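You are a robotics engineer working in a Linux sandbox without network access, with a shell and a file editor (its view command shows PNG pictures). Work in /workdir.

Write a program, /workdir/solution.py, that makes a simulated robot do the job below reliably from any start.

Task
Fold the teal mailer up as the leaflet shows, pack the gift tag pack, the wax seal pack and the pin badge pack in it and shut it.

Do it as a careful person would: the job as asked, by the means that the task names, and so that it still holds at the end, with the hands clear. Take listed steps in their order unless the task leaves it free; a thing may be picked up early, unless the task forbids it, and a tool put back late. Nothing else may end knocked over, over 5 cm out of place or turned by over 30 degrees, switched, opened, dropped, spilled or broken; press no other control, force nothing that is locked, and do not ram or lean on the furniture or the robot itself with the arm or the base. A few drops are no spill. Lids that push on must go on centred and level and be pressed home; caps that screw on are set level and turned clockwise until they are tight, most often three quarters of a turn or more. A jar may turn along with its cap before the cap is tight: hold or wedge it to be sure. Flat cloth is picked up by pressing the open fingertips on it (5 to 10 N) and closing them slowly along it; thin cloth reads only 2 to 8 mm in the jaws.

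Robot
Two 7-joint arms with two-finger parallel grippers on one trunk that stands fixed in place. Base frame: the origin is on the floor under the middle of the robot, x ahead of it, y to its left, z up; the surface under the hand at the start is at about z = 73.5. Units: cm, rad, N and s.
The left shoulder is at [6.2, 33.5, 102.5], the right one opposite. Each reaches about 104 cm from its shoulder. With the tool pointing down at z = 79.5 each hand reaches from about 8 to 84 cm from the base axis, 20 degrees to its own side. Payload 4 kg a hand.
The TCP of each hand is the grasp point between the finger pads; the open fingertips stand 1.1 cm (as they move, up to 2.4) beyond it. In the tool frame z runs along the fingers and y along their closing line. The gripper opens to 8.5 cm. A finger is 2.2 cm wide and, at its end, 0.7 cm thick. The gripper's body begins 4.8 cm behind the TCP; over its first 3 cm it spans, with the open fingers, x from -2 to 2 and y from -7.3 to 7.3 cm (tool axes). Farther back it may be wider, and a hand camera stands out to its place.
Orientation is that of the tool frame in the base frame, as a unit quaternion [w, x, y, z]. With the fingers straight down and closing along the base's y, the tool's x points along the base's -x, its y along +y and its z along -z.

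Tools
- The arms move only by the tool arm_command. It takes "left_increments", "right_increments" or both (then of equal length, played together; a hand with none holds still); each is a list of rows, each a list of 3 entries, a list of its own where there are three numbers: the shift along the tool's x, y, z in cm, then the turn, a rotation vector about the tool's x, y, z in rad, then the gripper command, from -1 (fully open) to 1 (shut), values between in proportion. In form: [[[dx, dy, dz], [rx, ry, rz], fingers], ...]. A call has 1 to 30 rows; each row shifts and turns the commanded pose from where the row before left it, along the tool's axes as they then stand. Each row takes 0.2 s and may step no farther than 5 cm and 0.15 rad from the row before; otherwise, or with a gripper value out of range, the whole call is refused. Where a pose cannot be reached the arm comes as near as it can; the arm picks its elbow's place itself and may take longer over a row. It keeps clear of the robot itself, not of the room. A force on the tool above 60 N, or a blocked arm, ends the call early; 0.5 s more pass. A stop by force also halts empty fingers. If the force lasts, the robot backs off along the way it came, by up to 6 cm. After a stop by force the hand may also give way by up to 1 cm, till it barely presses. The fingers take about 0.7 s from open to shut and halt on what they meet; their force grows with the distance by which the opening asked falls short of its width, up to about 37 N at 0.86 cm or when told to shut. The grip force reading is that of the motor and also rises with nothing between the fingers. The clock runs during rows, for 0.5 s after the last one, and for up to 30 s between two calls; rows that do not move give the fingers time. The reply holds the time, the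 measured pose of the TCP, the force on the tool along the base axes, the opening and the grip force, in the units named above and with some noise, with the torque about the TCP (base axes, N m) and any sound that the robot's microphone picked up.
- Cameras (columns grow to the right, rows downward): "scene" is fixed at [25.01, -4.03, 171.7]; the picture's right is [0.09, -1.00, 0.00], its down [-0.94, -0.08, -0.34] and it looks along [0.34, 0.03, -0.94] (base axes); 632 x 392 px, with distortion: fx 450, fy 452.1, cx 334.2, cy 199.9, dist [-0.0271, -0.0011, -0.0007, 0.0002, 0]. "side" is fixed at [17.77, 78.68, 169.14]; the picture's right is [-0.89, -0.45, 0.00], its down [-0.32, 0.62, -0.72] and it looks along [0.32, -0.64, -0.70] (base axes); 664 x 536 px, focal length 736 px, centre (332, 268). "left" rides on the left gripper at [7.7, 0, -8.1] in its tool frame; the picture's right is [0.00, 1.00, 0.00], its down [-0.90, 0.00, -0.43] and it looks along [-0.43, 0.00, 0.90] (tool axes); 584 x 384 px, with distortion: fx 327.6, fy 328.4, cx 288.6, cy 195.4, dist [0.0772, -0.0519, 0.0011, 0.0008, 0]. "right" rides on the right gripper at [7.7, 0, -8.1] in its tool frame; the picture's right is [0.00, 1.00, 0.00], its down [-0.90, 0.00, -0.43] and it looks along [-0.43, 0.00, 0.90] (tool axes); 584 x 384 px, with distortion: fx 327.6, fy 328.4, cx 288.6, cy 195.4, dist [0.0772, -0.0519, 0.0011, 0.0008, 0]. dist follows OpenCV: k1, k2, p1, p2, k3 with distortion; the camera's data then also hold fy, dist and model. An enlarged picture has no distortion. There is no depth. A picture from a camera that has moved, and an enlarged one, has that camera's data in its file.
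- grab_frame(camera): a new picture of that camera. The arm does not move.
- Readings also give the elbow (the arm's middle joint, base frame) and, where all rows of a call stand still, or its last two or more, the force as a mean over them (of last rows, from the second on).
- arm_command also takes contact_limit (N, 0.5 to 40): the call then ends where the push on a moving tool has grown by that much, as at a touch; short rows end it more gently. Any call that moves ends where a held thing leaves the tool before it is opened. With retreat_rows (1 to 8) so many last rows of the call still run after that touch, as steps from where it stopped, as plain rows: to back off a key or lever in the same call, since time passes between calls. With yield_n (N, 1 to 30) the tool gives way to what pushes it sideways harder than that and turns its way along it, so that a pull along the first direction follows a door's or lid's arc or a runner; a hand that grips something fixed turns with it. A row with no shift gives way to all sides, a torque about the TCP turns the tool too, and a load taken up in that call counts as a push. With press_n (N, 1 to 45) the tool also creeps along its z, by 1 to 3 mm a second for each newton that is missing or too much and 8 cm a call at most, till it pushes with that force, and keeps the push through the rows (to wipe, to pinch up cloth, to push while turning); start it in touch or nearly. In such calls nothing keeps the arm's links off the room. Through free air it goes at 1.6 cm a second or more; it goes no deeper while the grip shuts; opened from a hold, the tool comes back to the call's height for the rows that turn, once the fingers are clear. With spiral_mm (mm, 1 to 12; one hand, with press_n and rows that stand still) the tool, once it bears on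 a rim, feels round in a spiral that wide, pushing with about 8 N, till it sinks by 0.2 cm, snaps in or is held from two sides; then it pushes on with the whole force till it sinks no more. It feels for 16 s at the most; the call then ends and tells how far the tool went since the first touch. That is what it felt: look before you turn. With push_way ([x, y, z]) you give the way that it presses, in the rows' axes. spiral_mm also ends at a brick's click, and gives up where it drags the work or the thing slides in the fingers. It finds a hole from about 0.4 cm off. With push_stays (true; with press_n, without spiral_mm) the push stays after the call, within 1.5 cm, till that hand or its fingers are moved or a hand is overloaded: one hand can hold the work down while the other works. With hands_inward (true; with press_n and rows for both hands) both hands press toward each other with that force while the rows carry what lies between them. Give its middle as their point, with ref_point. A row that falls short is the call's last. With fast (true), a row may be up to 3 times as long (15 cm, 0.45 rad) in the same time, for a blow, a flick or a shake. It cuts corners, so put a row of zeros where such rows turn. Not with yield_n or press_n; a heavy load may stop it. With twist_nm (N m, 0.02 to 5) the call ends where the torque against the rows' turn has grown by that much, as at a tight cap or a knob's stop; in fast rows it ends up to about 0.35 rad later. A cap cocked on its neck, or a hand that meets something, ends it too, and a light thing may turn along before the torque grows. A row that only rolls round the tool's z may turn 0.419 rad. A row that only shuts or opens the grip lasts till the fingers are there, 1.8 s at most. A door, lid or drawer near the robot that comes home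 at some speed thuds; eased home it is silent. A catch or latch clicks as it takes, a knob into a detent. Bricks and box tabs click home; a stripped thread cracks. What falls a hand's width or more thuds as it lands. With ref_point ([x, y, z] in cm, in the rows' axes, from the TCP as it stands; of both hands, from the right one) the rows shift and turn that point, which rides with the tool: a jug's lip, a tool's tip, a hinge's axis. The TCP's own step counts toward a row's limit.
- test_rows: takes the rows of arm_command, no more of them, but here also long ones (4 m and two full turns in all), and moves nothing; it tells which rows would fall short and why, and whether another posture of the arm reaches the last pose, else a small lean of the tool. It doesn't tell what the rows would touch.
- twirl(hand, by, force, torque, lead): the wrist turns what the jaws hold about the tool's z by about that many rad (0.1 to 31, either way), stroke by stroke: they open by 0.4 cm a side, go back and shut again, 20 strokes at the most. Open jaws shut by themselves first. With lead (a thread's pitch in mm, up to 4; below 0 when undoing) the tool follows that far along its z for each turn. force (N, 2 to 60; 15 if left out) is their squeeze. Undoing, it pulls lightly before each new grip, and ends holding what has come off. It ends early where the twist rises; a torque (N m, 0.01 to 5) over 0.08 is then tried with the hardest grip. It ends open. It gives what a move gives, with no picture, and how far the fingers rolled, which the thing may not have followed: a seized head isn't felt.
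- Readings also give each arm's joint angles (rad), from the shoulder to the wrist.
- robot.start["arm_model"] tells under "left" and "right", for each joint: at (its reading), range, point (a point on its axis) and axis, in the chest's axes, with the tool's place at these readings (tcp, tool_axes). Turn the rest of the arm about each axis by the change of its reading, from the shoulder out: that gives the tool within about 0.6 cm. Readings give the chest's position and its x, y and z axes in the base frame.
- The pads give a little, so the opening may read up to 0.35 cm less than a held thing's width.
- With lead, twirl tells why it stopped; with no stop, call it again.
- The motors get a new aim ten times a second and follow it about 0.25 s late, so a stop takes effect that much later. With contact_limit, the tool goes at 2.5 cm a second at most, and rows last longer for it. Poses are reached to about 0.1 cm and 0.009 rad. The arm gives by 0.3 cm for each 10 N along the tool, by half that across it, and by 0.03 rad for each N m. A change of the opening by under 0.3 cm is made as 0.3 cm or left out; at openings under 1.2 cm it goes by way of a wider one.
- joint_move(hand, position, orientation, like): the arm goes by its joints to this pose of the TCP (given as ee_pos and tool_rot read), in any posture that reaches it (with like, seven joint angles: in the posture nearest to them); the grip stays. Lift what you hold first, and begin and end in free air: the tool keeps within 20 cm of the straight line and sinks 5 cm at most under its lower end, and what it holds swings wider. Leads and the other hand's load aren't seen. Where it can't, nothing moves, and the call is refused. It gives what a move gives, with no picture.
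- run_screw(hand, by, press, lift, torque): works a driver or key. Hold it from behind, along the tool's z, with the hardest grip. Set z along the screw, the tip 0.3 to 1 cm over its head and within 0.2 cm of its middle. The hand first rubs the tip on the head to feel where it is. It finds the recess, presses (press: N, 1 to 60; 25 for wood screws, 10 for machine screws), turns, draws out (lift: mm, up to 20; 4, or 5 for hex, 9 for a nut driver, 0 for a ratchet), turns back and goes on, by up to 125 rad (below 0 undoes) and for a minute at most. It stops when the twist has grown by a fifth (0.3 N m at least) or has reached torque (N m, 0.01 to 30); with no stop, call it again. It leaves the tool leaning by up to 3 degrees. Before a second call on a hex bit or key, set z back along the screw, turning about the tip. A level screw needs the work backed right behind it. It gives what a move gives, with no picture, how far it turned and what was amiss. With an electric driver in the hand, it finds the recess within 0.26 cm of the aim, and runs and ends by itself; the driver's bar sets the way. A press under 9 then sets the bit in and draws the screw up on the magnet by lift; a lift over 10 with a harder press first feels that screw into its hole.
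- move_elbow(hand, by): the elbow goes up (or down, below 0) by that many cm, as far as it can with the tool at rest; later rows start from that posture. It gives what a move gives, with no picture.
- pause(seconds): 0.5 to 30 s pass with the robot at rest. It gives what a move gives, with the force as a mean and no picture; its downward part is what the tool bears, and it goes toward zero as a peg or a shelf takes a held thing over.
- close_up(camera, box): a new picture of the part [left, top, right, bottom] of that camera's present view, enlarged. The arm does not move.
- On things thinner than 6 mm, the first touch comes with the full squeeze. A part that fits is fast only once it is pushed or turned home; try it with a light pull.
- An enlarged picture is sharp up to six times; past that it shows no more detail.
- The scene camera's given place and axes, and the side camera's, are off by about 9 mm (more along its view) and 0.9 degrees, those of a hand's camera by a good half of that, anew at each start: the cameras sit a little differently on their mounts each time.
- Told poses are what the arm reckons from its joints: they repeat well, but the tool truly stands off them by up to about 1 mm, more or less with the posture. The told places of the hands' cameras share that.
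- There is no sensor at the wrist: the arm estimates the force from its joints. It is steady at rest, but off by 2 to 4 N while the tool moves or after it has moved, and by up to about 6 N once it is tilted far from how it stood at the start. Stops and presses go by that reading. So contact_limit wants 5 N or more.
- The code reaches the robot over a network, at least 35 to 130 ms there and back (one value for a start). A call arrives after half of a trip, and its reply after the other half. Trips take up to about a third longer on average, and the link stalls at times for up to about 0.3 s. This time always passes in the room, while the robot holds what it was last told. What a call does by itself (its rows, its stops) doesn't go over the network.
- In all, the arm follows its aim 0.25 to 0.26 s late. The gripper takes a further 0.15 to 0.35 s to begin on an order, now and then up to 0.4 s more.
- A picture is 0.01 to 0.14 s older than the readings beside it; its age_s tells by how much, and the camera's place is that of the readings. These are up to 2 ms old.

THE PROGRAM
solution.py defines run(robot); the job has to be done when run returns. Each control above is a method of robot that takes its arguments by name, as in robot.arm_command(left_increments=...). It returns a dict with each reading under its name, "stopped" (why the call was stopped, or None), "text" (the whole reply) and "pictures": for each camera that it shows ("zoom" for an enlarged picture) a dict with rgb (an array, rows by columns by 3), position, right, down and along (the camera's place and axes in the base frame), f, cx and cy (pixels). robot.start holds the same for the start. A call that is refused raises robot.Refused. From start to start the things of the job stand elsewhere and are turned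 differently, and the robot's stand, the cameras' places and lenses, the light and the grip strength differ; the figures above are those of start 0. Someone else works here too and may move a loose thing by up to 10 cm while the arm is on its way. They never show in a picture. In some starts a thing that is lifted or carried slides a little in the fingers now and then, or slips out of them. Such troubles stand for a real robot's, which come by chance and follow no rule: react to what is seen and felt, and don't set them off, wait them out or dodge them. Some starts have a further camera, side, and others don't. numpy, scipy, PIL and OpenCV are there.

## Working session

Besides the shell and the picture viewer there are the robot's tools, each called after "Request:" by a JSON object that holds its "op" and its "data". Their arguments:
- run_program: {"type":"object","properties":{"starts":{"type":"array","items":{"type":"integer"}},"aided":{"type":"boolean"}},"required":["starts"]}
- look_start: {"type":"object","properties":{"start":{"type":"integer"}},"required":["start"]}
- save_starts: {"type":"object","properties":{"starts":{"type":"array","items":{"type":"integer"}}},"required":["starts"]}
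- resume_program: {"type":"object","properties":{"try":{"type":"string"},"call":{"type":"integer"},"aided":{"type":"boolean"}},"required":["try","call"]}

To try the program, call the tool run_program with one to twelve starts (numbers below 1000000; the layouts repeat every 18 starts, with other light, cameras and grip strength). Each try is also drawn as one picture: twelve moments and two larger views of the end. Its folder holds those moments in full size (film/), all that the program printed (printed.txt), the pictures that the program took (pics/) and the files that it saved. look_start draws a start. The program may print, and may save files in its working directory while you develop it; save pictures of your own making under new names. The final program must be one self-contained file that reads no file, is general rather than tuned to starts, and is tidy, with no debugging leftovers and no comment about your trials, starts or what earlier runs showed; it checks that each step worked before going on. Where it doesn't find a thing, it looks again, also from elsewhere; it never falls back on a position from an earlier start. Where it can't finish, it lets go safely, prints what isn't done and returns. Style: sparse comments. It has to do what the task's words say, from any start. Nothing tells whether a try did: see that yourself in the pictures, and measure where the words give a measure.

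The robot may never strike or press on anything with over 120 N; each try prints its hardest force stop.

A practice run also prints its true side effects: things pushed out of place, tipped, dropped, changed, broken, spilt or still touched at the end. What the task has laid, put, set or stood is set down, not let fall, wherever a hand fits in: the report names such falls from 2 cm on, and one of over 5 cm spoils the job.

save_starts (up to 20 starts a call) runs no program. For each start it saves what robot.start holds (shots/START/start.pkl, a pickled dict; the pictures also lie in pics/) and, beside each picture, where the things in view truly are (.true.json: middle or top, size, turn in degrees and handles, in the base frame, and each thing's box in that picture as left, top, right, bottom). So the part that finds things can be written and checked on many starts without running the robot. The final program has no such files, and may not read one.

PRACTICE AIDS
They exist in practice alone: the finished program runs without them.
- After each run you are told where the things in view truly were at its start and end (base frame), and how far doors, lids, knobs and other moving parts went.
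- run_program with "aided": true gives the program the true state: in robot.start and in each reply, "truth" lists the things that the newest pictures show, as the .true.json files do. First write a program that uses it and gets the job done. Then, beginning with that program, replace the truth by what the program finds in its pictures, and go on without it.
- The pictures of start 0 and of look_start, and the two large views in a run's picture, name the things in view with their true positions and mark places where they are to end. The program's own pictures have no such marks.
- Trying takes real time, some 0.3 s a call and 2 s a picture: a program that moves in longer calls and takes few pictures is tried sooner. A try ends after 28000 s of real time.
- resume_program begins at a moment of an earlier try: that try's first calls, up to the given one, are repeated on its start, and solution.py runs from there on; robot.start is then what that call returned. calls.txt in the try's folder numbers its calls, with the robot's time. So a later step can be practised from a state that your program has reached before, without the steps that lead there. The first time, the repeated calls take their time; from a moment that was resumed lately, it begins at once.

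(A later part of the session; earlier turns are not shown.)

```bash
cd /workdir; for s in 0 4; do echo "#### $s"; cat runs/023_start$s/log.txt | cut -c1-220; done
```

```text
#### 0
== survey  #0 t=0
find #6 t=6 [56.3 -6.9 -2.2] 0.95 err[-0.3 -0.5 -0.2]
find #11 t=11 [56.6 -6.6 -2. ] 0.93 err[-0.  -0.2  0. ] [ 0.4 -0.2  0.1  0.2  0.4 -0.3] [ 0.4  0.2  0.1  0.2  0.2 -0. ] [ 0.4 -0.3 -0.1 -0.7 -0.5  0.2]
  spot #11 survey gif [48.4 21.3] 104 err[-0.3  0. ] 0
  spot #11 survey wax [ 52.7 -34.3] 76 err[-0.1 -0.1] 0
  spot #11 survey pin [ 69.4 -28.8] 112 err[-0.1 -0.1] 0
edge 39.875 stretch (np.float64(-43.0), np.float64(30.25)) goal [48.88 -6.57]
== arrange  #11 t=11
  spot #14 approach gif [48.6 21. ] 104 err[-0.1 -0.3] 0
  #20 park.lower  stopped in row 5 (left hand): the force on the tool changed by as much as was asked; the commanded pose now lies on the row's line, as far along as the tool got / 
look #25 t=34 [56.6 -6.6 -2. ] 0.90  err[-0.  -0.2  0. ] 
  spot #28 approach wax [ 52.7 -34.2] 78 err[-0.1  0. ] 2
  #34 park.lower  stopped in row 5 (right hand): the force on the tool changed by as much as was asked; the commanded pose now lies on the row's line, as far along as the tool got / 
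look #39 t=52 [56.6 -6.6 -2.1] 0.89  err[-0.  -0.2 -0.1] 
look #49 t=63 [49.8 -6.5 -0.3] 0.93  err[-0.1 -0.1 -0.3] 
look #59 t=73 [48.9 -6.6 -0.4] 0.92  err[-0.1 -0.1  0.6] 
== back  #59 t=73
look #72 t=97 [49.6 -7.4  3.8] 0.93 bw=35 err[-0.1 -0.1 -0.2] 
look #81 t=114 [49.4 -7.3  4.6] 0.82 bw=84(84) lbe=-15 rbe=-16(-15) err[ 0.  -0.  -0.4] 
== front  #81 t=114
look #87 t=122 [51.1 -7.   0.2] 0.39 fw=55(57) err[ 0.3  0.4 -0.8] 
look #96 t=137 [50.7 -7.4  1.2] 0.81 fw=88(88) lfe=-29 rfe=-25(-25) err[-0.1 -0.1  0.2] 
== ear (1, -1) #96 t=137
look #103 t=148 [50.7 -7.4  1.3] 0.78 lfe=95(91) err[-0.  -0.1  0.3] 
== ear (1, 1) #103 t=148
look #110 t=158 [50.6 -7.4  1.7] 0.74 lbe=95(90) err[-0.  -0.1 -0.3] 
== ear (-1, 1) #110 t=158
  #113 pin.rise  stopped in row 1 (right hand): the held thing left the tool; the commanded pose is now the measured one / 
look #122 t=176 [50.6 -7.4  1.6] 0.77 rbe=90(88) err[-0.  -0.1 -0.4] 
== ear (-1, -1) #122 t=176
look #129 t=185 [50.6 -7.5  1.6] 0.78 rfe=95(90) err[-0.  -0.2 -0.4] 
== side (-1,) #129 t=185
  #130 pin.rise  stopped in row 1 (left hand): the held thing left the tool; the commanded pose is now the measured one / 
look #143 t=208 [48.8 -6.2  0. ] 0.77 row=42(44) rwt=39(37) riw=4(1) err[-0.1 -0.   0. ] 
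  #157 side.lock_side  stopped in row 2 (right hand): the held thing left the tool; the commanded pose is now the measured one / 
look #165 t=243 [48.9 -6.2 -0.5] 0.75 row=91(90) rwt=-25(80) riw=85(99) err[-0.1  0.   0.5] rwt-105 riw-14
== side (1,) #165 t=243
look #175 t=259 [48.9 -7.1  0.1] 0.62 low=41 lwt=34 liw=4(1) err[ 0.1 -0.5  0.1] rwt-105 riw-14
look #197 t=292 [48.7 -7.   0.2] 0.68 low=90(90) lwt=91(80) liw=96(99) err[-0.1 -0.1  0.2] lwt+10 rwt-105 riw-14
== pack ('gift tag pack',) #197 t=292
  spot #200 approach gif [48.5 22.6] 0 err[-0.3 -0.1] 0
look #209 t=305 [48.7 -6.8  0.7] 0.66  err[-0.1  0.1  0.7] lwt+10 rwt-105 riw-14
  #212 stow.lower  stopped in row 3 (left hand): the force on the tool changed by as much as was asked; the commanded pose now lies on the row's line, as far along as the tool got / 
look #218 t=319 [51.2 -7.9  6.6] 0.63  err[-0.1 -0.1  0.6] lwt+10 rwt-105 riw-14
  spot #218 pack gif [51.7 -7.1] 0 err[-0.1 -0.1] -1
== pack ('wax seal pack',) #218 t=319
  spot #221 approach wax [ 52.6 -35.2] 0 err[-0.1 -0. ] 1
look #230 t=332 [51.2 -8.1  6.5] 0.60  err[-0.1 -0.3  0.5] lwt+11 rwt-105 riw-14
  #233 stow.lower  stopped in row 6 (right hand): the force on the tool changed by as much as was asked; the commanded pose now lies on the row's line, as far along as the tool got / 
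look #239 t=346 [51.2 -7.9  6.7] 0.66  err[-0.1 -0.1  0.7] lwt+10 rwt-105 riw-14
  spot #239 pack wax [51.5 -8.2] 6 err[-0.1 -0.2] 0
== pack ('pin badge pack',) #239 t=346
  spot #242 approach pin [ 69.4 -28.6] 112 err[-0.1  0.1] 0
look #251 t=359 [51.2 -8.1  6.5] 0.61  err[-0.1 -0.3  0.5] lwt+11 rwt-105 riw-14
  #254 stow.lower  stopped in row 6 (right hand): the force on the tool changed by as much as was asked; the commanded pose now lies on the row's line, as far along as the tool got / 
look #260 t=374 [51.2 -7.9  6.7] 0.66  err[-0.1 -0.1  0.7] lwt+10 rwt-105 riw-13
  spot #260 pack pin [51.6 -8.5] 6 err[-0.1 -0.3] 0
== flaps  #260 t=374
look #276 t=406 [51.5 -8.   6.8] 0.75 tf=30 llw=100(90) rlw=110(103) err[-0.1 -0.1 -0.2] llw+10 lwt+10 rlw+7 rwt-105 riw-13
Trouble: a flap of the lid is not folded
look #284 t=416 [51.5 -8.1  6.5] 0.75 tf=115 llw=100(90) rlw=100(103) err[-0.1 -0.2 -0.5] llw+10 lwt+10 rwt-105 riw-13
look #300 t=447 [51.9 -9.3  6.9] 0.77 tf=110 llw=125(103) rlw=110(104) err[-0.1 -0.1 -0.1] llw+22 lwt+10 rwt-104 riw-13
== close  #300 t=447
look #317 t=474 [52.5 -9.2  7.9] 0.71 lid=28 tf=91 err[-0.1 -0.1 -0.1] llw+22 lwt+10 rwt-104 riw-13
Trouble: lid stands at 28 degrees
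look #325 t=483 [52.6 -9.2  7.9] 0.83 lid=82 tf=89 err[-0.  -0.1 -0.1] llw+22 lwt+10 rwt-104 riw-13
  #332 close.shut  stopped in row 2 (right hand): the held thing left the tool; the commanded pose is now the measured one / 
look #343 t=510 [53.8 -8.8  8.3] 0.74 lid=34 tf=96 err[-0.2 -0.2  0.3] llw+22 lwt+10 rwt-104 riw-12
Trouble: lid stands at 34 degrees
look #351 t=518 [53.8 -8.8  8.5] 0.66 lid=38 tf=91 err[-0.2 -0.2  0.5] lwt+10 rwt-104 riw-12
look #368 t=542 [53.9 -8.8  8.3] 0.74 lid=28 tf=-30 err[-0.1 -0.2  0.3] llw+22 lwt+10 rwt-103 riw-12
Trouble: lid stands at 28 degrees
look #376 t=550 [53.9 -8.8  8.4] 0.72 lid=28 tf=-30 err[-0.1 -0.2  0.4] llw+22 lwt+10 rwt-103 riw-11
look #393 t=574 [53.8 -8.8  8.5] 0.73 lid=28 tf=-31 err[-0.1 -0.1  0.5] llw+22 lwt+10 rwt-103 riw-11
Trouble: lid stands at 28 degrees
look #401 t=584 [53.9 -8.8  8.5] 0.82 lid=83 tf=89 err[-0.  -0.1  0.5] llw+22 lwt+10 rwt-103 riw-11
  #408 close.shut  stopped in row 2 (right hand): the held thing left the tool; the commanded pose is now the measured one / 
look #419 t=611 [54.8 -8.6  9.8] 0.73 lid=33 tf=97 err[-0.1 -0.1 -0.2] llw+22 lwt+10 rwt-103 riw-11
Trouble: lid stands at 33 degrees
Not done: shutting the lid
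end 618.8 [54.9,-8.5,10] lbe=90 lfe=90 liw=99 llw=103 low=90 lwt=81 rbe=90 riw=99 rlw=103 row=90 rwt=80
#### 4
== survey  #0 t=0
find #6 t=4 [ 56.8   4.6 -16.2] 0.94 err[ 0.2 -0.2 -0.2]
find #11 t=10 [ 56.7   4.8 -16.1] 0.95 err[ 0.1 -0.  -0.1] [ 0.3 -0.5 -0.5 -0.1  0.1  0.3] [-0.4  0.   0.1  0.2 -0.4 -0.1] [ 0.4  0.5  0.6  1.1 -1.   0.5]
  spot #11 survey gif [64.1 37.2] 116 err[-0.2 -0.2] 1
  spot #11 survey wax [ 63.1 -18. ] 122 err[ 0. -0.] -1
  spot #11 survey pin [ 87.9 -16.5] 70 err[ 0.2 -0.1] 2
edge 44.875 stretch (np.float64(-27.5), np.float64(45.25)) goal [50.5  8.5]
== arrange  #11 t=10
  spot #14 approach pin [ 87.8 -16.3] 68 err[0.1 0.1] 0
  spot #21 approach pin [ 71.8 -21.5] 102 err[0.1 0. ] -2
  spot #24 approach pin [ 71.7 -21.4] 104 err[0.  0.1] 0
look #28 t=42 [ 56.7   4.8 -16.1] 0.91  err[ 0.1  0.  -0.1] 
look #38 t=56 [51.3  8.2 -3.2] 0.93  err[ 0.  -0.1 -0.2] 
look #48 t=66 [50.5  8.5 -0.9] 0.94  err[ 0.  -0.   0.1] 
== back  #48 t=66
look #61 t=91 [51.5  7.8  4.6] 0.87 bw=35 err[ 0.   0.  -0.4] 
look #70 t=109 [51.3  7.8  5.3] 0.78 bw=84(83) lbe=-15 rbe=-16(-15) err[0.1 0.  0.3] 
== front  #70 t=109
  #72 front.raise_front  stopped in row 9 (right hand): the held thing left the tool; the commanded pose is now the measured one / 
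look #77 t=119 [51.3  7.8  5.3] 0.78 fw=2(14) err[-4.2  1.8 12.3] fw-12 bw+3 row-10 rwt-13 riw-12
Trouble: the mailer is not to be made out
look #85 t=131 [55.9  7.1 -7.7] 0.79 fw=-0 err[ 0.1 -0.1  0.3] 
look #95 t=146 [51.3  8.4 -2. ] 0.82  err[-0.  -0.1  0. ] 
look #103 t=160 [51.3  8.4 -2. ] 0.82 fw=-0(39) err[-3.1  0.5  7. ] fw-39 riw-8
Trouble: the mailer is not to be made out
look #111 t=171 [54.3  7.1 -9.3] 0.82 fw=15 err[ 0.  -0.  -0.3] 
look #121 t=186 [51.1  8.4 -2.2] 0.83  err[ 0.1 -0.1 -0.2] 
look #129 t=200 [52.2  8.9 -5.4] 0.45 fw=64(66) err[ 0.9  0.4 -2.4] fw-3
look #138 t=216 [51.7  8.5 -3.5] 0.75 fw=88(87) lfe=-25 rfe=-26(-24) err[ 0.1  0.  -0.5] 
== ear (1, -1) #138 t=216
look #145 t=227 [51.7  8.6 -3.4] 0.73 lfe=90(89) err[ 0.1  0.1 -0.4] 
== ear (1, 1) #145 t=227
look #152 t=237 [51.7  8.6 -3.3] 0.72 lbe=95(89) err[ 0.1  0.1 -0.3] 
== ear (-1, 1) #152 t=237
  #155 pin.rise  stopped in row 1 (right hand): the held thing left the tool; the commanded pose is now the measured one / 
look #164 t=255 [51.7  8.6 -3.4] 0.67 rbe=90(90) err[ 0.1  0.1 -0.4] 
== ear (-1, -1) #164 t=255
look #171 t=266 [51.7  8.6 -3.3] 0.67 rfe=90(91) err[ 0.1  0.1 -0.3] 
== side (-1,) #171 t=266
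  #172 pin.rise  stopped in row 1 (left hand): the held thing left the tool; the commanded pose is now the measured one / 
look #185 t=291 [51.9  8.6  0.3] 0.69 row=45(44) rwt=35(34) riw=25(8) err[0.1 0.  0.3] riw+18
look #210 t=332 [52.   8.8 -0.6] 0.66 row=95(90) rwt=94(80) riw=94(99) err[-0.   0.1  0.4] rwt+14
== side (1,) #210 t=332
look #220 t=349 [51.9  8.3 -0.1] 0.49 low=44 lwt=34 liw=9(1) err[ 0.  -0.  -0.1] bw-3 liw+8 rwt+14
look #240 t=380 [52.   8.3  0.3] 0.56 low=91(90) lwt=91(80) liw=95(99) err[0.1 0.1 0.3] lwt+10 rwt+14
== pack ('gift tag pack',) #240 t=380
  spot #243 approach gif [64.3 37.3] 116 err[-0.  -0.1] 1
look #252 t=396 [51.9  8.4  0.7] 0.52  err[0.  0.2 0.7] lwt+10 rwt+14
  #255 stow.lower  stopped in row 7 (left hand): the force on the tool changed by as much as was asked; the commanded pose now lies on the row's line, as far along as the tool got / 
look #261 t=412 [52.   8.3  0.3] 0.57  err[0.1 0.1 0.3] lwt+10 rwt+14
  spot #261 pack gif [52.5  8.5] 0 err[-0.  -0.1] 0
== pack ('wax seal pack',) #261 t=412
  spot #264 approach wax [ 63.2 -17.9] 124 err[0.1 0.1] 1
look #273 t=425 [52.   8.1  0.6] 0.48  err[ 0.1 -0.1  0.6] lwt+11 rwt+13
  #276 stow.lower  stopped in row 6 (right hand): the force on the tool changed by as much as was asked; the commanded pose now lies on the row's line, as far along as the tool got / 
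look #282 t=440 [52.   8.3  0.2] 0.59  err[0.1 0.1 0.2] lwt+10 rwt+14
  spot #282 pack wax [52.8  8.1] 0 err[ 0.1 -0. ] 0
== pack ('pin badge pack',) #282 t=440
  spot #285 approach pin [ 71.8 -21.4] 104 err[0.1 0.1] 0
look #294 t=455 [52.1  8.1  0.8] 0.48  err[ 0.2 -0.1  0.8] lwt+11 rwt+13
  #297 stow.lower  stopped in row 4 (right hand): the force on the tool changed by as much as was asked; the commanded pose now lies on the row's line, as far along as the tool got / 
look #303 t=468 [52.   8.2  0.2] 0.60  err[0.1 0.  0.2] lwt+11 rwt+14
  spot #303 pack pin [52.8  8.1] 0 err[0.2 0. ] -1
== flaps  #303 t=468
look #319 t=502 [52.3  8.  -0.4] 0.66 tf=125 llw=91(89) rlw=110(103) err[-0.1  0.  -0.4] lwt+10 rwt+13
== close  #319 t=502
look #336 t=527 [53.1  8.  -1.2] 0.72 lid=126 tf=10 err[ 0.   0.  -0.2] lwt+11 rlw+7 rwt+14
The mailer is folded, packed and shut.
end 527.4 [53.1,8.0,-1] lfe=90 liw=99 llw=89 low=90 lwt=80 rbe=90 rfe=90 riw=99 rlw=103 row=90 rwt=80
```

```bash
cd /workdir; for s in 2 8 15; do echo "#### $s"; cat runs/023_start$s/log.txt | grep -v "stow.lower\|park.lower\|spot #" | cut -c1-200; done; ls runs/023_start0 | head -100 | tr '\n' ' '
```

```text
#### 2
== survey  #0 t=0
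find #6 t=19 [56.7 -7.8 34.7] 0.96 err[-0.1  0.4 -0.3]
find #11 t=24 [56.8 -8.2 34.7] 0.97 err[-0.  -0.  -0.3] [-0.3 -0.2 -0.1  0.3 -0.2  0.3] [-0.1  0.1 -0.5 -0.5 -0.1 -0.1] [ 0.3 -0.3  0.7 -0.2 -0.7 -0.8]
edge 40.125 stretch (np.float64(-47.75), np.float64(25.25)) goal [49.12 -8.24]
== arrange  #11 t=24
look #25 t=47 [56.8 -8.2 34.7] 0.94  err[ 0.  -0.  -0.3] 
look #39 t=65 [56.9 -8.3 34.9] 0.92  err[ 0.1 -0.1 -0.1] 
look #49 t=78 [51.2 -8.4 10.4] 0.94  err[ 0.  -0.1  0.4] 
look #59 t=89 [49.6 -8.3  3.6] 0.93  err[-0.  -0.1  0.6] 
look #69 t=98 [49.2 -8.3  2.1] 0.94  err[-0.1 -0.1  0.1] 
== back  #69 t=98
look #82 t=121 [50.1 -9.2  6.5] 0.90 bw=34 err[ 0.1 -0.3 -0.5] 
look #91 t=139 [49.8 -9.1  7.2] 0.84 bw=84(83) lbe=-15 rbe=-15(-14) err[ 0.  -0.2  0.2] 
== front  #91 t=139
  #92 pin.rise  stopped in row 1 (right hand): the held thing left the tool; the commanded pose is now the measured one / 
look #104 t=155 [49.3 -8.3  2.8] 0.83  err[-0.  -0.1 -0.2] 
look #112 t=169 [50.8 -8.3 -1.1] 0.53 fw=56(56) err[ 0.1 -0.1 -0.1] 
look #121 t=184 [50.7 -8.4 -0.8] 0.83 fw=86(86) lfe=-24 rfe=-20(-21) err[ 0.  -0.2  0.2] 
== ear (1, -1) #121 t=184
look #128 t=195 [50.7 -8.4 -0.6] 0.79 lfe=90(90) err[-0.  -0.2  0.4] 
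== ear (1, 1) #128 t=195
look #135 t=205 [50.5 -8.4 -0.2] 0.76 lbe=95(90) err[-0.1 -0.2 -0.2] 
== ear (-1, 1) #135 t=205
  #138 pin.rise  stopped in row 1 (right hand): the held thing left the tool; the commanded pose is now the measured one / 
look #147 t=223 [50.5 -8.4 -0.2] 0.77 rbe=86(88) err[-0.1 -0.2 -0.2] 
== ear (-1, -1) #147 t=223
look #154 t=234 [50.5 -8.4 -0.1] 0.72 rfe=95(93) err[-0.1 -0.2 -0.1] 
== side (-1,) #154 t=234
  #155 pin.rise  stopped in row 1 (left hand): the held thing left the tool; the commanded pose is now the measured one / 
look #168 t=258 [49.  -8.   0.1] 0.68 row=40(44) rwt=65(37) riw=5(1) err[ 0.  -0.1  0.1] rwt+28
  #183 side.lock_side  stopped in row 2 (right hand): the held thing left the tool; the commanded pose is now the measured one / 
look #192 t=295 [49.1 -7.9 -0.2] 0.75 row=93(90) rwt=96(80) riw=91(99) err[-0.  -0.1 -0.2] rwt+16 riw-8
== side (1,) #192 t=295
look #202 t=311 [49.4 -8.6  0.3] 0.56 low=41 lwt=39 liw=4(1) err[ 0.3 -0.3  0.3] rwt+16 riw-8
  #217 side.lock_side  stopped in row 1 (left hand): the held thing left the tool; the commanded pose is now the measured one / 
look #225 t=344 [49.3 -8.7 -0.4] 0.72 low=90(90) lwt=10(80) liw=65(99) err[ 0.  -0.1 -0.4] lwt-70 liw-34 rwt+16 riw-8
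== pack ('gift tag pack',) #225 t=344
look #237 t=356 [49.3 -8.6 -0.5] 0.65  err[ 0.   0.  -0.5] lwt-70 liw-34 rwt+16 riw-8
look #246 t=373 [49.5 -8.7 -0.5] 0.69  err[-0.  -0.1 -0.5] lwt-69 liw-34 rwt+16 riw-8
== pack ('wax seal pack',) #246 t=373
look #258 t=386 [49.4 -8.7 -0.9] 0.58  err[-0.1 -0.1 -0.9] lwt-69 liw-34 rwt+15 riw-9
look #267 t=400 [49.5 -8.7 -0.5] 0.69  err[-0.  -0.1 -0.5] lwt-69 liw-33 rwt+16 riw-8
== pack ('pin badge pack',) #267 t=400
look #279 t=414 [49.4 -8.7 -0.8] 0.64  err[-0.1 -0.1 -0.8] lwt-69 liw-33 rwt+15 riw-9
look #288 t=429 [49.5 -8.7 -0.5] 0.71  err[-0.  -0.1 -0.5] lwt-68 liw-33 rwt+16 riw-8
== flaps  #288 t=429
look #304 t=461 [49.8 -9.  -0.9] 0.69 tf=55 llw=95(89) rlw=105(103) err[-0.1  0.   0.1] lwt-68 liw-33 rwt+16 riw-8
== close  #304 t=461
look #321 t=488 [50.1 -9.   0.1] 0.85 lid=125 tf=70 err[-0.1 -0.1  0.1] lwt-68 liw-33 rwt+16 riw-9
The mailer is folded, packed and shut.
end 487.8 [50.2,-8.9,0] lbe=90 lfe=90 liw=99 llw=89 low=90 lwt=80 rfe=90 riw=99 rlw=103 row=90 rwt=80
#### 8
== survey  #0 t=0
find #6 t=5 [45.3 -2.7  5.2] 0.96 err[0.1 0.1 0.2]
find #11 t=10 [45.4 -2.7  5. ] 0.96 err[0.2 0.1 0. ] [-0.   0.3  0.  -0.1  0.3  0.1] [-0.1 -0.3 -0.   0.2 -0.   0.2] [-0.  -0.1  0.9 -0.1 -0.1 -0.1]
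edge 35.375 stretch (np.float64(-37.5), np.float64(35.75)) goal [44.38 -1.5 ]
== arrange  #11 t=10
  #18 arrange.park  stopped in row 3 (left hand): the held thing left the tool; the commanded pose is now the measured one / 
Trouble: stopped in row 3 (left hand): the held thing left the tool; the commanded pose is now the measured one
look #26 t=38 [45.4 -2.7  5.1] 0.94  err[0.2 0.1 0.1] 
look #40 t=55 [45.4 -2.7  5. ] 0.93  err[0.2 0.1 0. ] 
look #54 t=74 [45.4 -2.7  5. ] 0.94  err[0.2 0.1 0. ] 
look #64 t=84 [44.5 -1.5  1.4] 0.94  err[ 0.1  0.1 -0.6] 
== back  #64 t=84
look #77 t=108 [44.9 -2.2  4.3] 0.93 bw=35 err[0.1 0.  0.3] 
look #86 t=125 [44.9 -2.2  4.3] 0.90 bw=84(84) lbe=-16 rbe=-19(-16) err[0.1 0.  0.3] 
== front  #86 t=125
look #92 t=134 [46.2 -1.9  0.8] 0.47 fw=56(60) err[ 0.3  0.2 -0.2] fw-4
look #101 t=150 [46.  -2.1  1.6] 0.91 fw=87(87) lfe=-25 rfe=-25(-24) err[0.1 0.  0.6] 
== ear (1, -1) #101 t=150
look #108 t=161 [46.  -2.1  1.7] 0.85 lfe=95(91) err[ 0.2  0.  -0.3] 
== ear (1, 1) #108 t=161
look #115 t=170 [45.8 -2.1  2. ] 0.82 lbe=91(89) err[ 0.1  0.  -0. ] 
== ear (-1, 1) #115 t=170
  #118 pin.rise  stopped in row 1 (right hand): the held thing left the tool; the commanded pose is now the measured one / 
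look #127 t=188 [45.8 -2.   2. ] 0.83 rbe=90(89) err[0.1 0.1 0. ] 
== ear (-1, -1) #127 t=188
look #134 t=198 [45.8 -2.   2. ] 0.82 rfe=90(90) err[0.1 0.1 0. ] 
== side (-1,) #134 t=198
  #135 pin.rise  stopped in row 1 (left hand): the held thing left the tool; the commanded pose is now the measured one / 
look #148 t=222 [46.  -1.3 -0.1] 0.82 row=42(44) rwt=38(36) riw=3(1) err[ 0.1  0.2 -0.1] 
  #163 side.lock_side click, click stopped in row 2 (right hand): the held thing left the tool; the commanded pose is now the measured one / 
look #171 t=260 [46.2 -1.  -0.7] 0.72 row=86(90) rwt=91(80) riw=96(99) err[0.1 0.2 0.3] rwt+11
== side (1,) #171 t=260
look #181 t=276 [46.5 -1.9  0.8] 0.57 low=41 lwt=38 liw=3(1) err[ 0.5 -0.1  0.8] fw-3 rwt+11
look #203 t=309 [46.2 -1.8  0.6] 0.65 low=90(90) lwt=91(81) liw=96(98) err[0.1 0.1 0.6] lwt+10 rwt+11
== pack ('gift tag pack',) #203 t=309
look #215 t=324 [46.3 -1.6 -0.1] 0.62  err[ 0.2  0.3 -0.1] lwt+10 rwt+12
look #224 t=339 [46.2 -1.8  0.7] 0.66  err[0.1 0.1 0.7] lwt+10 rwt+11
== pack ('wax seal pack',) #224 t=339
look #236 t=353 [46.2 -2.1  0.5] 0.56  err[ 0.1 -0.2  0.5] lwt+11 rwt+11
look #245 t=368 [46.3 -1.9  1. ] 0.68  err[ 0.1  0.  -0. ] lwt+10 rwt+11
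== pack ('pin badge pack',) #245 t=368
look #257 t=383 [46.2 -2.1  0.8] 0.56  err[ 0.  -0.2 -0.2] lwt+11 rwt+11
look #266 t=397 [46.3 -1.9  1. ] 0.64  err[ 0.1  0.  -0. ] lwt+10 rwt+11
== flaps  #266 t=397
look #282 t=430 [46.7 -2.4  2. ] 0.71 tf=125 llw=90(90) rlw=115(103) err[ 0.  0. -0.] lwt+10 rlw+12 rwt+11
== close  #282 t=430
look #299 t=454 [47.2 -2.4  3.7] 0.78 lid=85 tf=90 err[ 0.   0.  -0.3] lwt+10 rlw+12 rwt+11
The mailer is folded, packed and shut.
end 454.0 [47.2,-2.4,4] lbe=90 lfe=90 liw=98 llw=90 low=90 lwt=81 rfe=90 riw=99 rlw=103 row=90 rwt=80
#### 15
== survey  #0 t=0
find #6 t=4 [45.3 -1.5 -3.2] 0.96 err[-0.2  0.4 -0.2]
find #11 t=9 [45.5 -2.  -3.2] 0.95 err[-0.  -0.1 -0.2] [-0.5 -0.2  0.2  0.3  0.   0.3] [-0.   0.   0.5 -0.4 -0.1  0.1] [-0.1 -0.2 -0.5 -0.4  0.5  0.1]
edge 35.125 stretch (np.float64(-32.5), np.float64(40.0)) goal [44.12  3.5 ]
== arrange  #11 t=9
look #25 t=35 [45.5 -2.  -3.1] 0.94  err[-0.  -0.1 -0.1] 
look #39 t=53 [45.5 -2.  -3.4] 0.85  err[ 0.  -0.1 -0.4] 
look #49 t=66 [44.3  3.  -0.6] 0.85  err[ 0.  -0.1  0.4] 
== back  #49 t=66
look #62 t=89 [44.6  2.4  2. ] 0.91 bw=35(35) err[-0.  -0.2  0. ] 
look #71 t=108 [44.3  2.4  2.6] 0.87 bw=85(84) lbe=-19 rbe=-19(-17) err[-0.1 -0.2  0.6] 
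== front  #71 t=108
look #77 t=116 [45.7  2.7 -0.9] 0.45 fw=56(59) err[0.1 0.1 0.1] fw-4
look #86 t=132 [45.5  2.5 -0.3] 0.87 fw=87(87) lfe=-25 rfe=-21(-23) err[ 0.  -0.1  0.7] 
== ear (1, -1) #86 t=132
look #93 t=142 [45.4  2.4  0.1] 0.82 lfe=94(92) err[-0.1 -0.1  0.1] 
== ear (1, 1) #93 t=142
look #100 t=152 [45.1  2.3  0.8] 0.76 lbe=95(90) err[-0.1 -0.2 -0.2] 
== ear (-1, 1) #100 t=152
  #103 pin.rise  stopped in row 1 (right hand): the held thing left the tool; the commanded pose is now the measured one / 
look #112 t=170 [45.1  2.4  0.9] 0.74 rbe=90(88) err[-0.1 -0.1 -0.1] 
== ear (-1, -1) #112 t=170
look #119 t=182 [45.1  2.4  1. ] 0.76 rfe=95(94) err[-0.1 -0.1 -0. ] 
== side (-1,) #119 t=182
  #120 pin.rise  stopped in row 1 (left hand): the held thing left the tool; the commanded pose is now the measured one / 
look #133 t=205 [45.9  3.8  0.4] 0.76 row=41(44) rwt=56(36) riw=-14(1) err[-0.  -0.1  0.4] rwt+20 riw-16
look #155 t=240 [45.8  4.  -0.5] 0.74 row=95(90) rwt=94(80) riw=94(99) err[-0.1 -0.   0.5] rwt+14
== side (1,) #155 t=240
look #165 t=256 [46.6  3.2  0.8] 0.55 low=44 lwt=40 liw=5(1) err[ 0.4 -0.1  0.8] fw-3 rwt+14
  #177 side.lock_side click, click stopped in row 2 (left hand): the held thing left the tool; the commanded pose is now the measured one / 
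look #185 t=286 [46.3  3.2  0.2] 0.68 low=90(90) lwt=91(80) liw=96(99) err[-0.1  0.   0.2] lwt+10 rwt+14
== pack ('gift tag pack',) #185 t=286
look #197 t=299 [46.3  3.3  0. ] 0.60  err[-0.1  0.1  0. ] lwt+10 rwt+14
look #206 t=315 [46.4  3.2  0.4] 0.67  err[-0.   0.   0.4] lwt+10 rwt+14
== pack ('wax seal pack',) #206 t=315
look #218 t=330 [46.4  3.   0.3] 0.57  err[-0.  -0.2  0.3] lwt+11 rwt+12
look #227 t=345 [46.6  3.1  0.4] 0.68  err[-0.  -0.1  0.4] lwt+11 rwt+13
== pack ('pin badge pack',) #227 t=345
look #239 t=358 [46.6  3.   0.4] 0.55  err[-0.  -0.2  0.4] lwt+12 rwt+13
look #248 t=373 [46.6  3.1  0.4] 0.68  err[-0.  -0.1  0.4] lwt+11 rwt+13
== flaps  #248 t=373
look #264 t=405 [46.9  3.3 -1.5] 0.72 tf=55 llw=95(89) rlw=110(103) err[-0.1 -0.   0.5] lwt+11 rwt+13
== close  #264 t=405
look #281 t=430 [47.4  3.4 -1.8] 0.83 lid=125 tf=70 err[-0.1 -0.1  0.2] lwt+11 rlw+7 rwt+14
The mailer is folded, packed and shut.
end 430.5 [47.5,3.5,-2] lbe=90 lfe=90 liw=99 llw=89 low=90 lwt=80 rfe=90 riw=99 rlw=103 row=90 rwt=80
calls.txt calls_full.txt film film.png log.txt pics printed.txt solution.py v006.pkl v011.pkl v014.pkl v025.pkl v028.pkl v039.pkl v049.pkl v059.pkl v072.pkl v081.pkl v087.pkl v096.pkl v103.pkl v110.pkl v122.pkl v129.pkl v143.pkl v165.pkl v175.pkl v197.pkl v200.pkl v209.pkl v218.pkl v221.pkl v230.pkl v239.pkl v242.pkl v251.pkl v260.pkl v276.pkl v284.pkl v300.pkl v317.pkl v325.pkl v343.pkl v351.pkl v368.pkl v376.pkl v393.pkl v401.pkl v419.pkl 
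```

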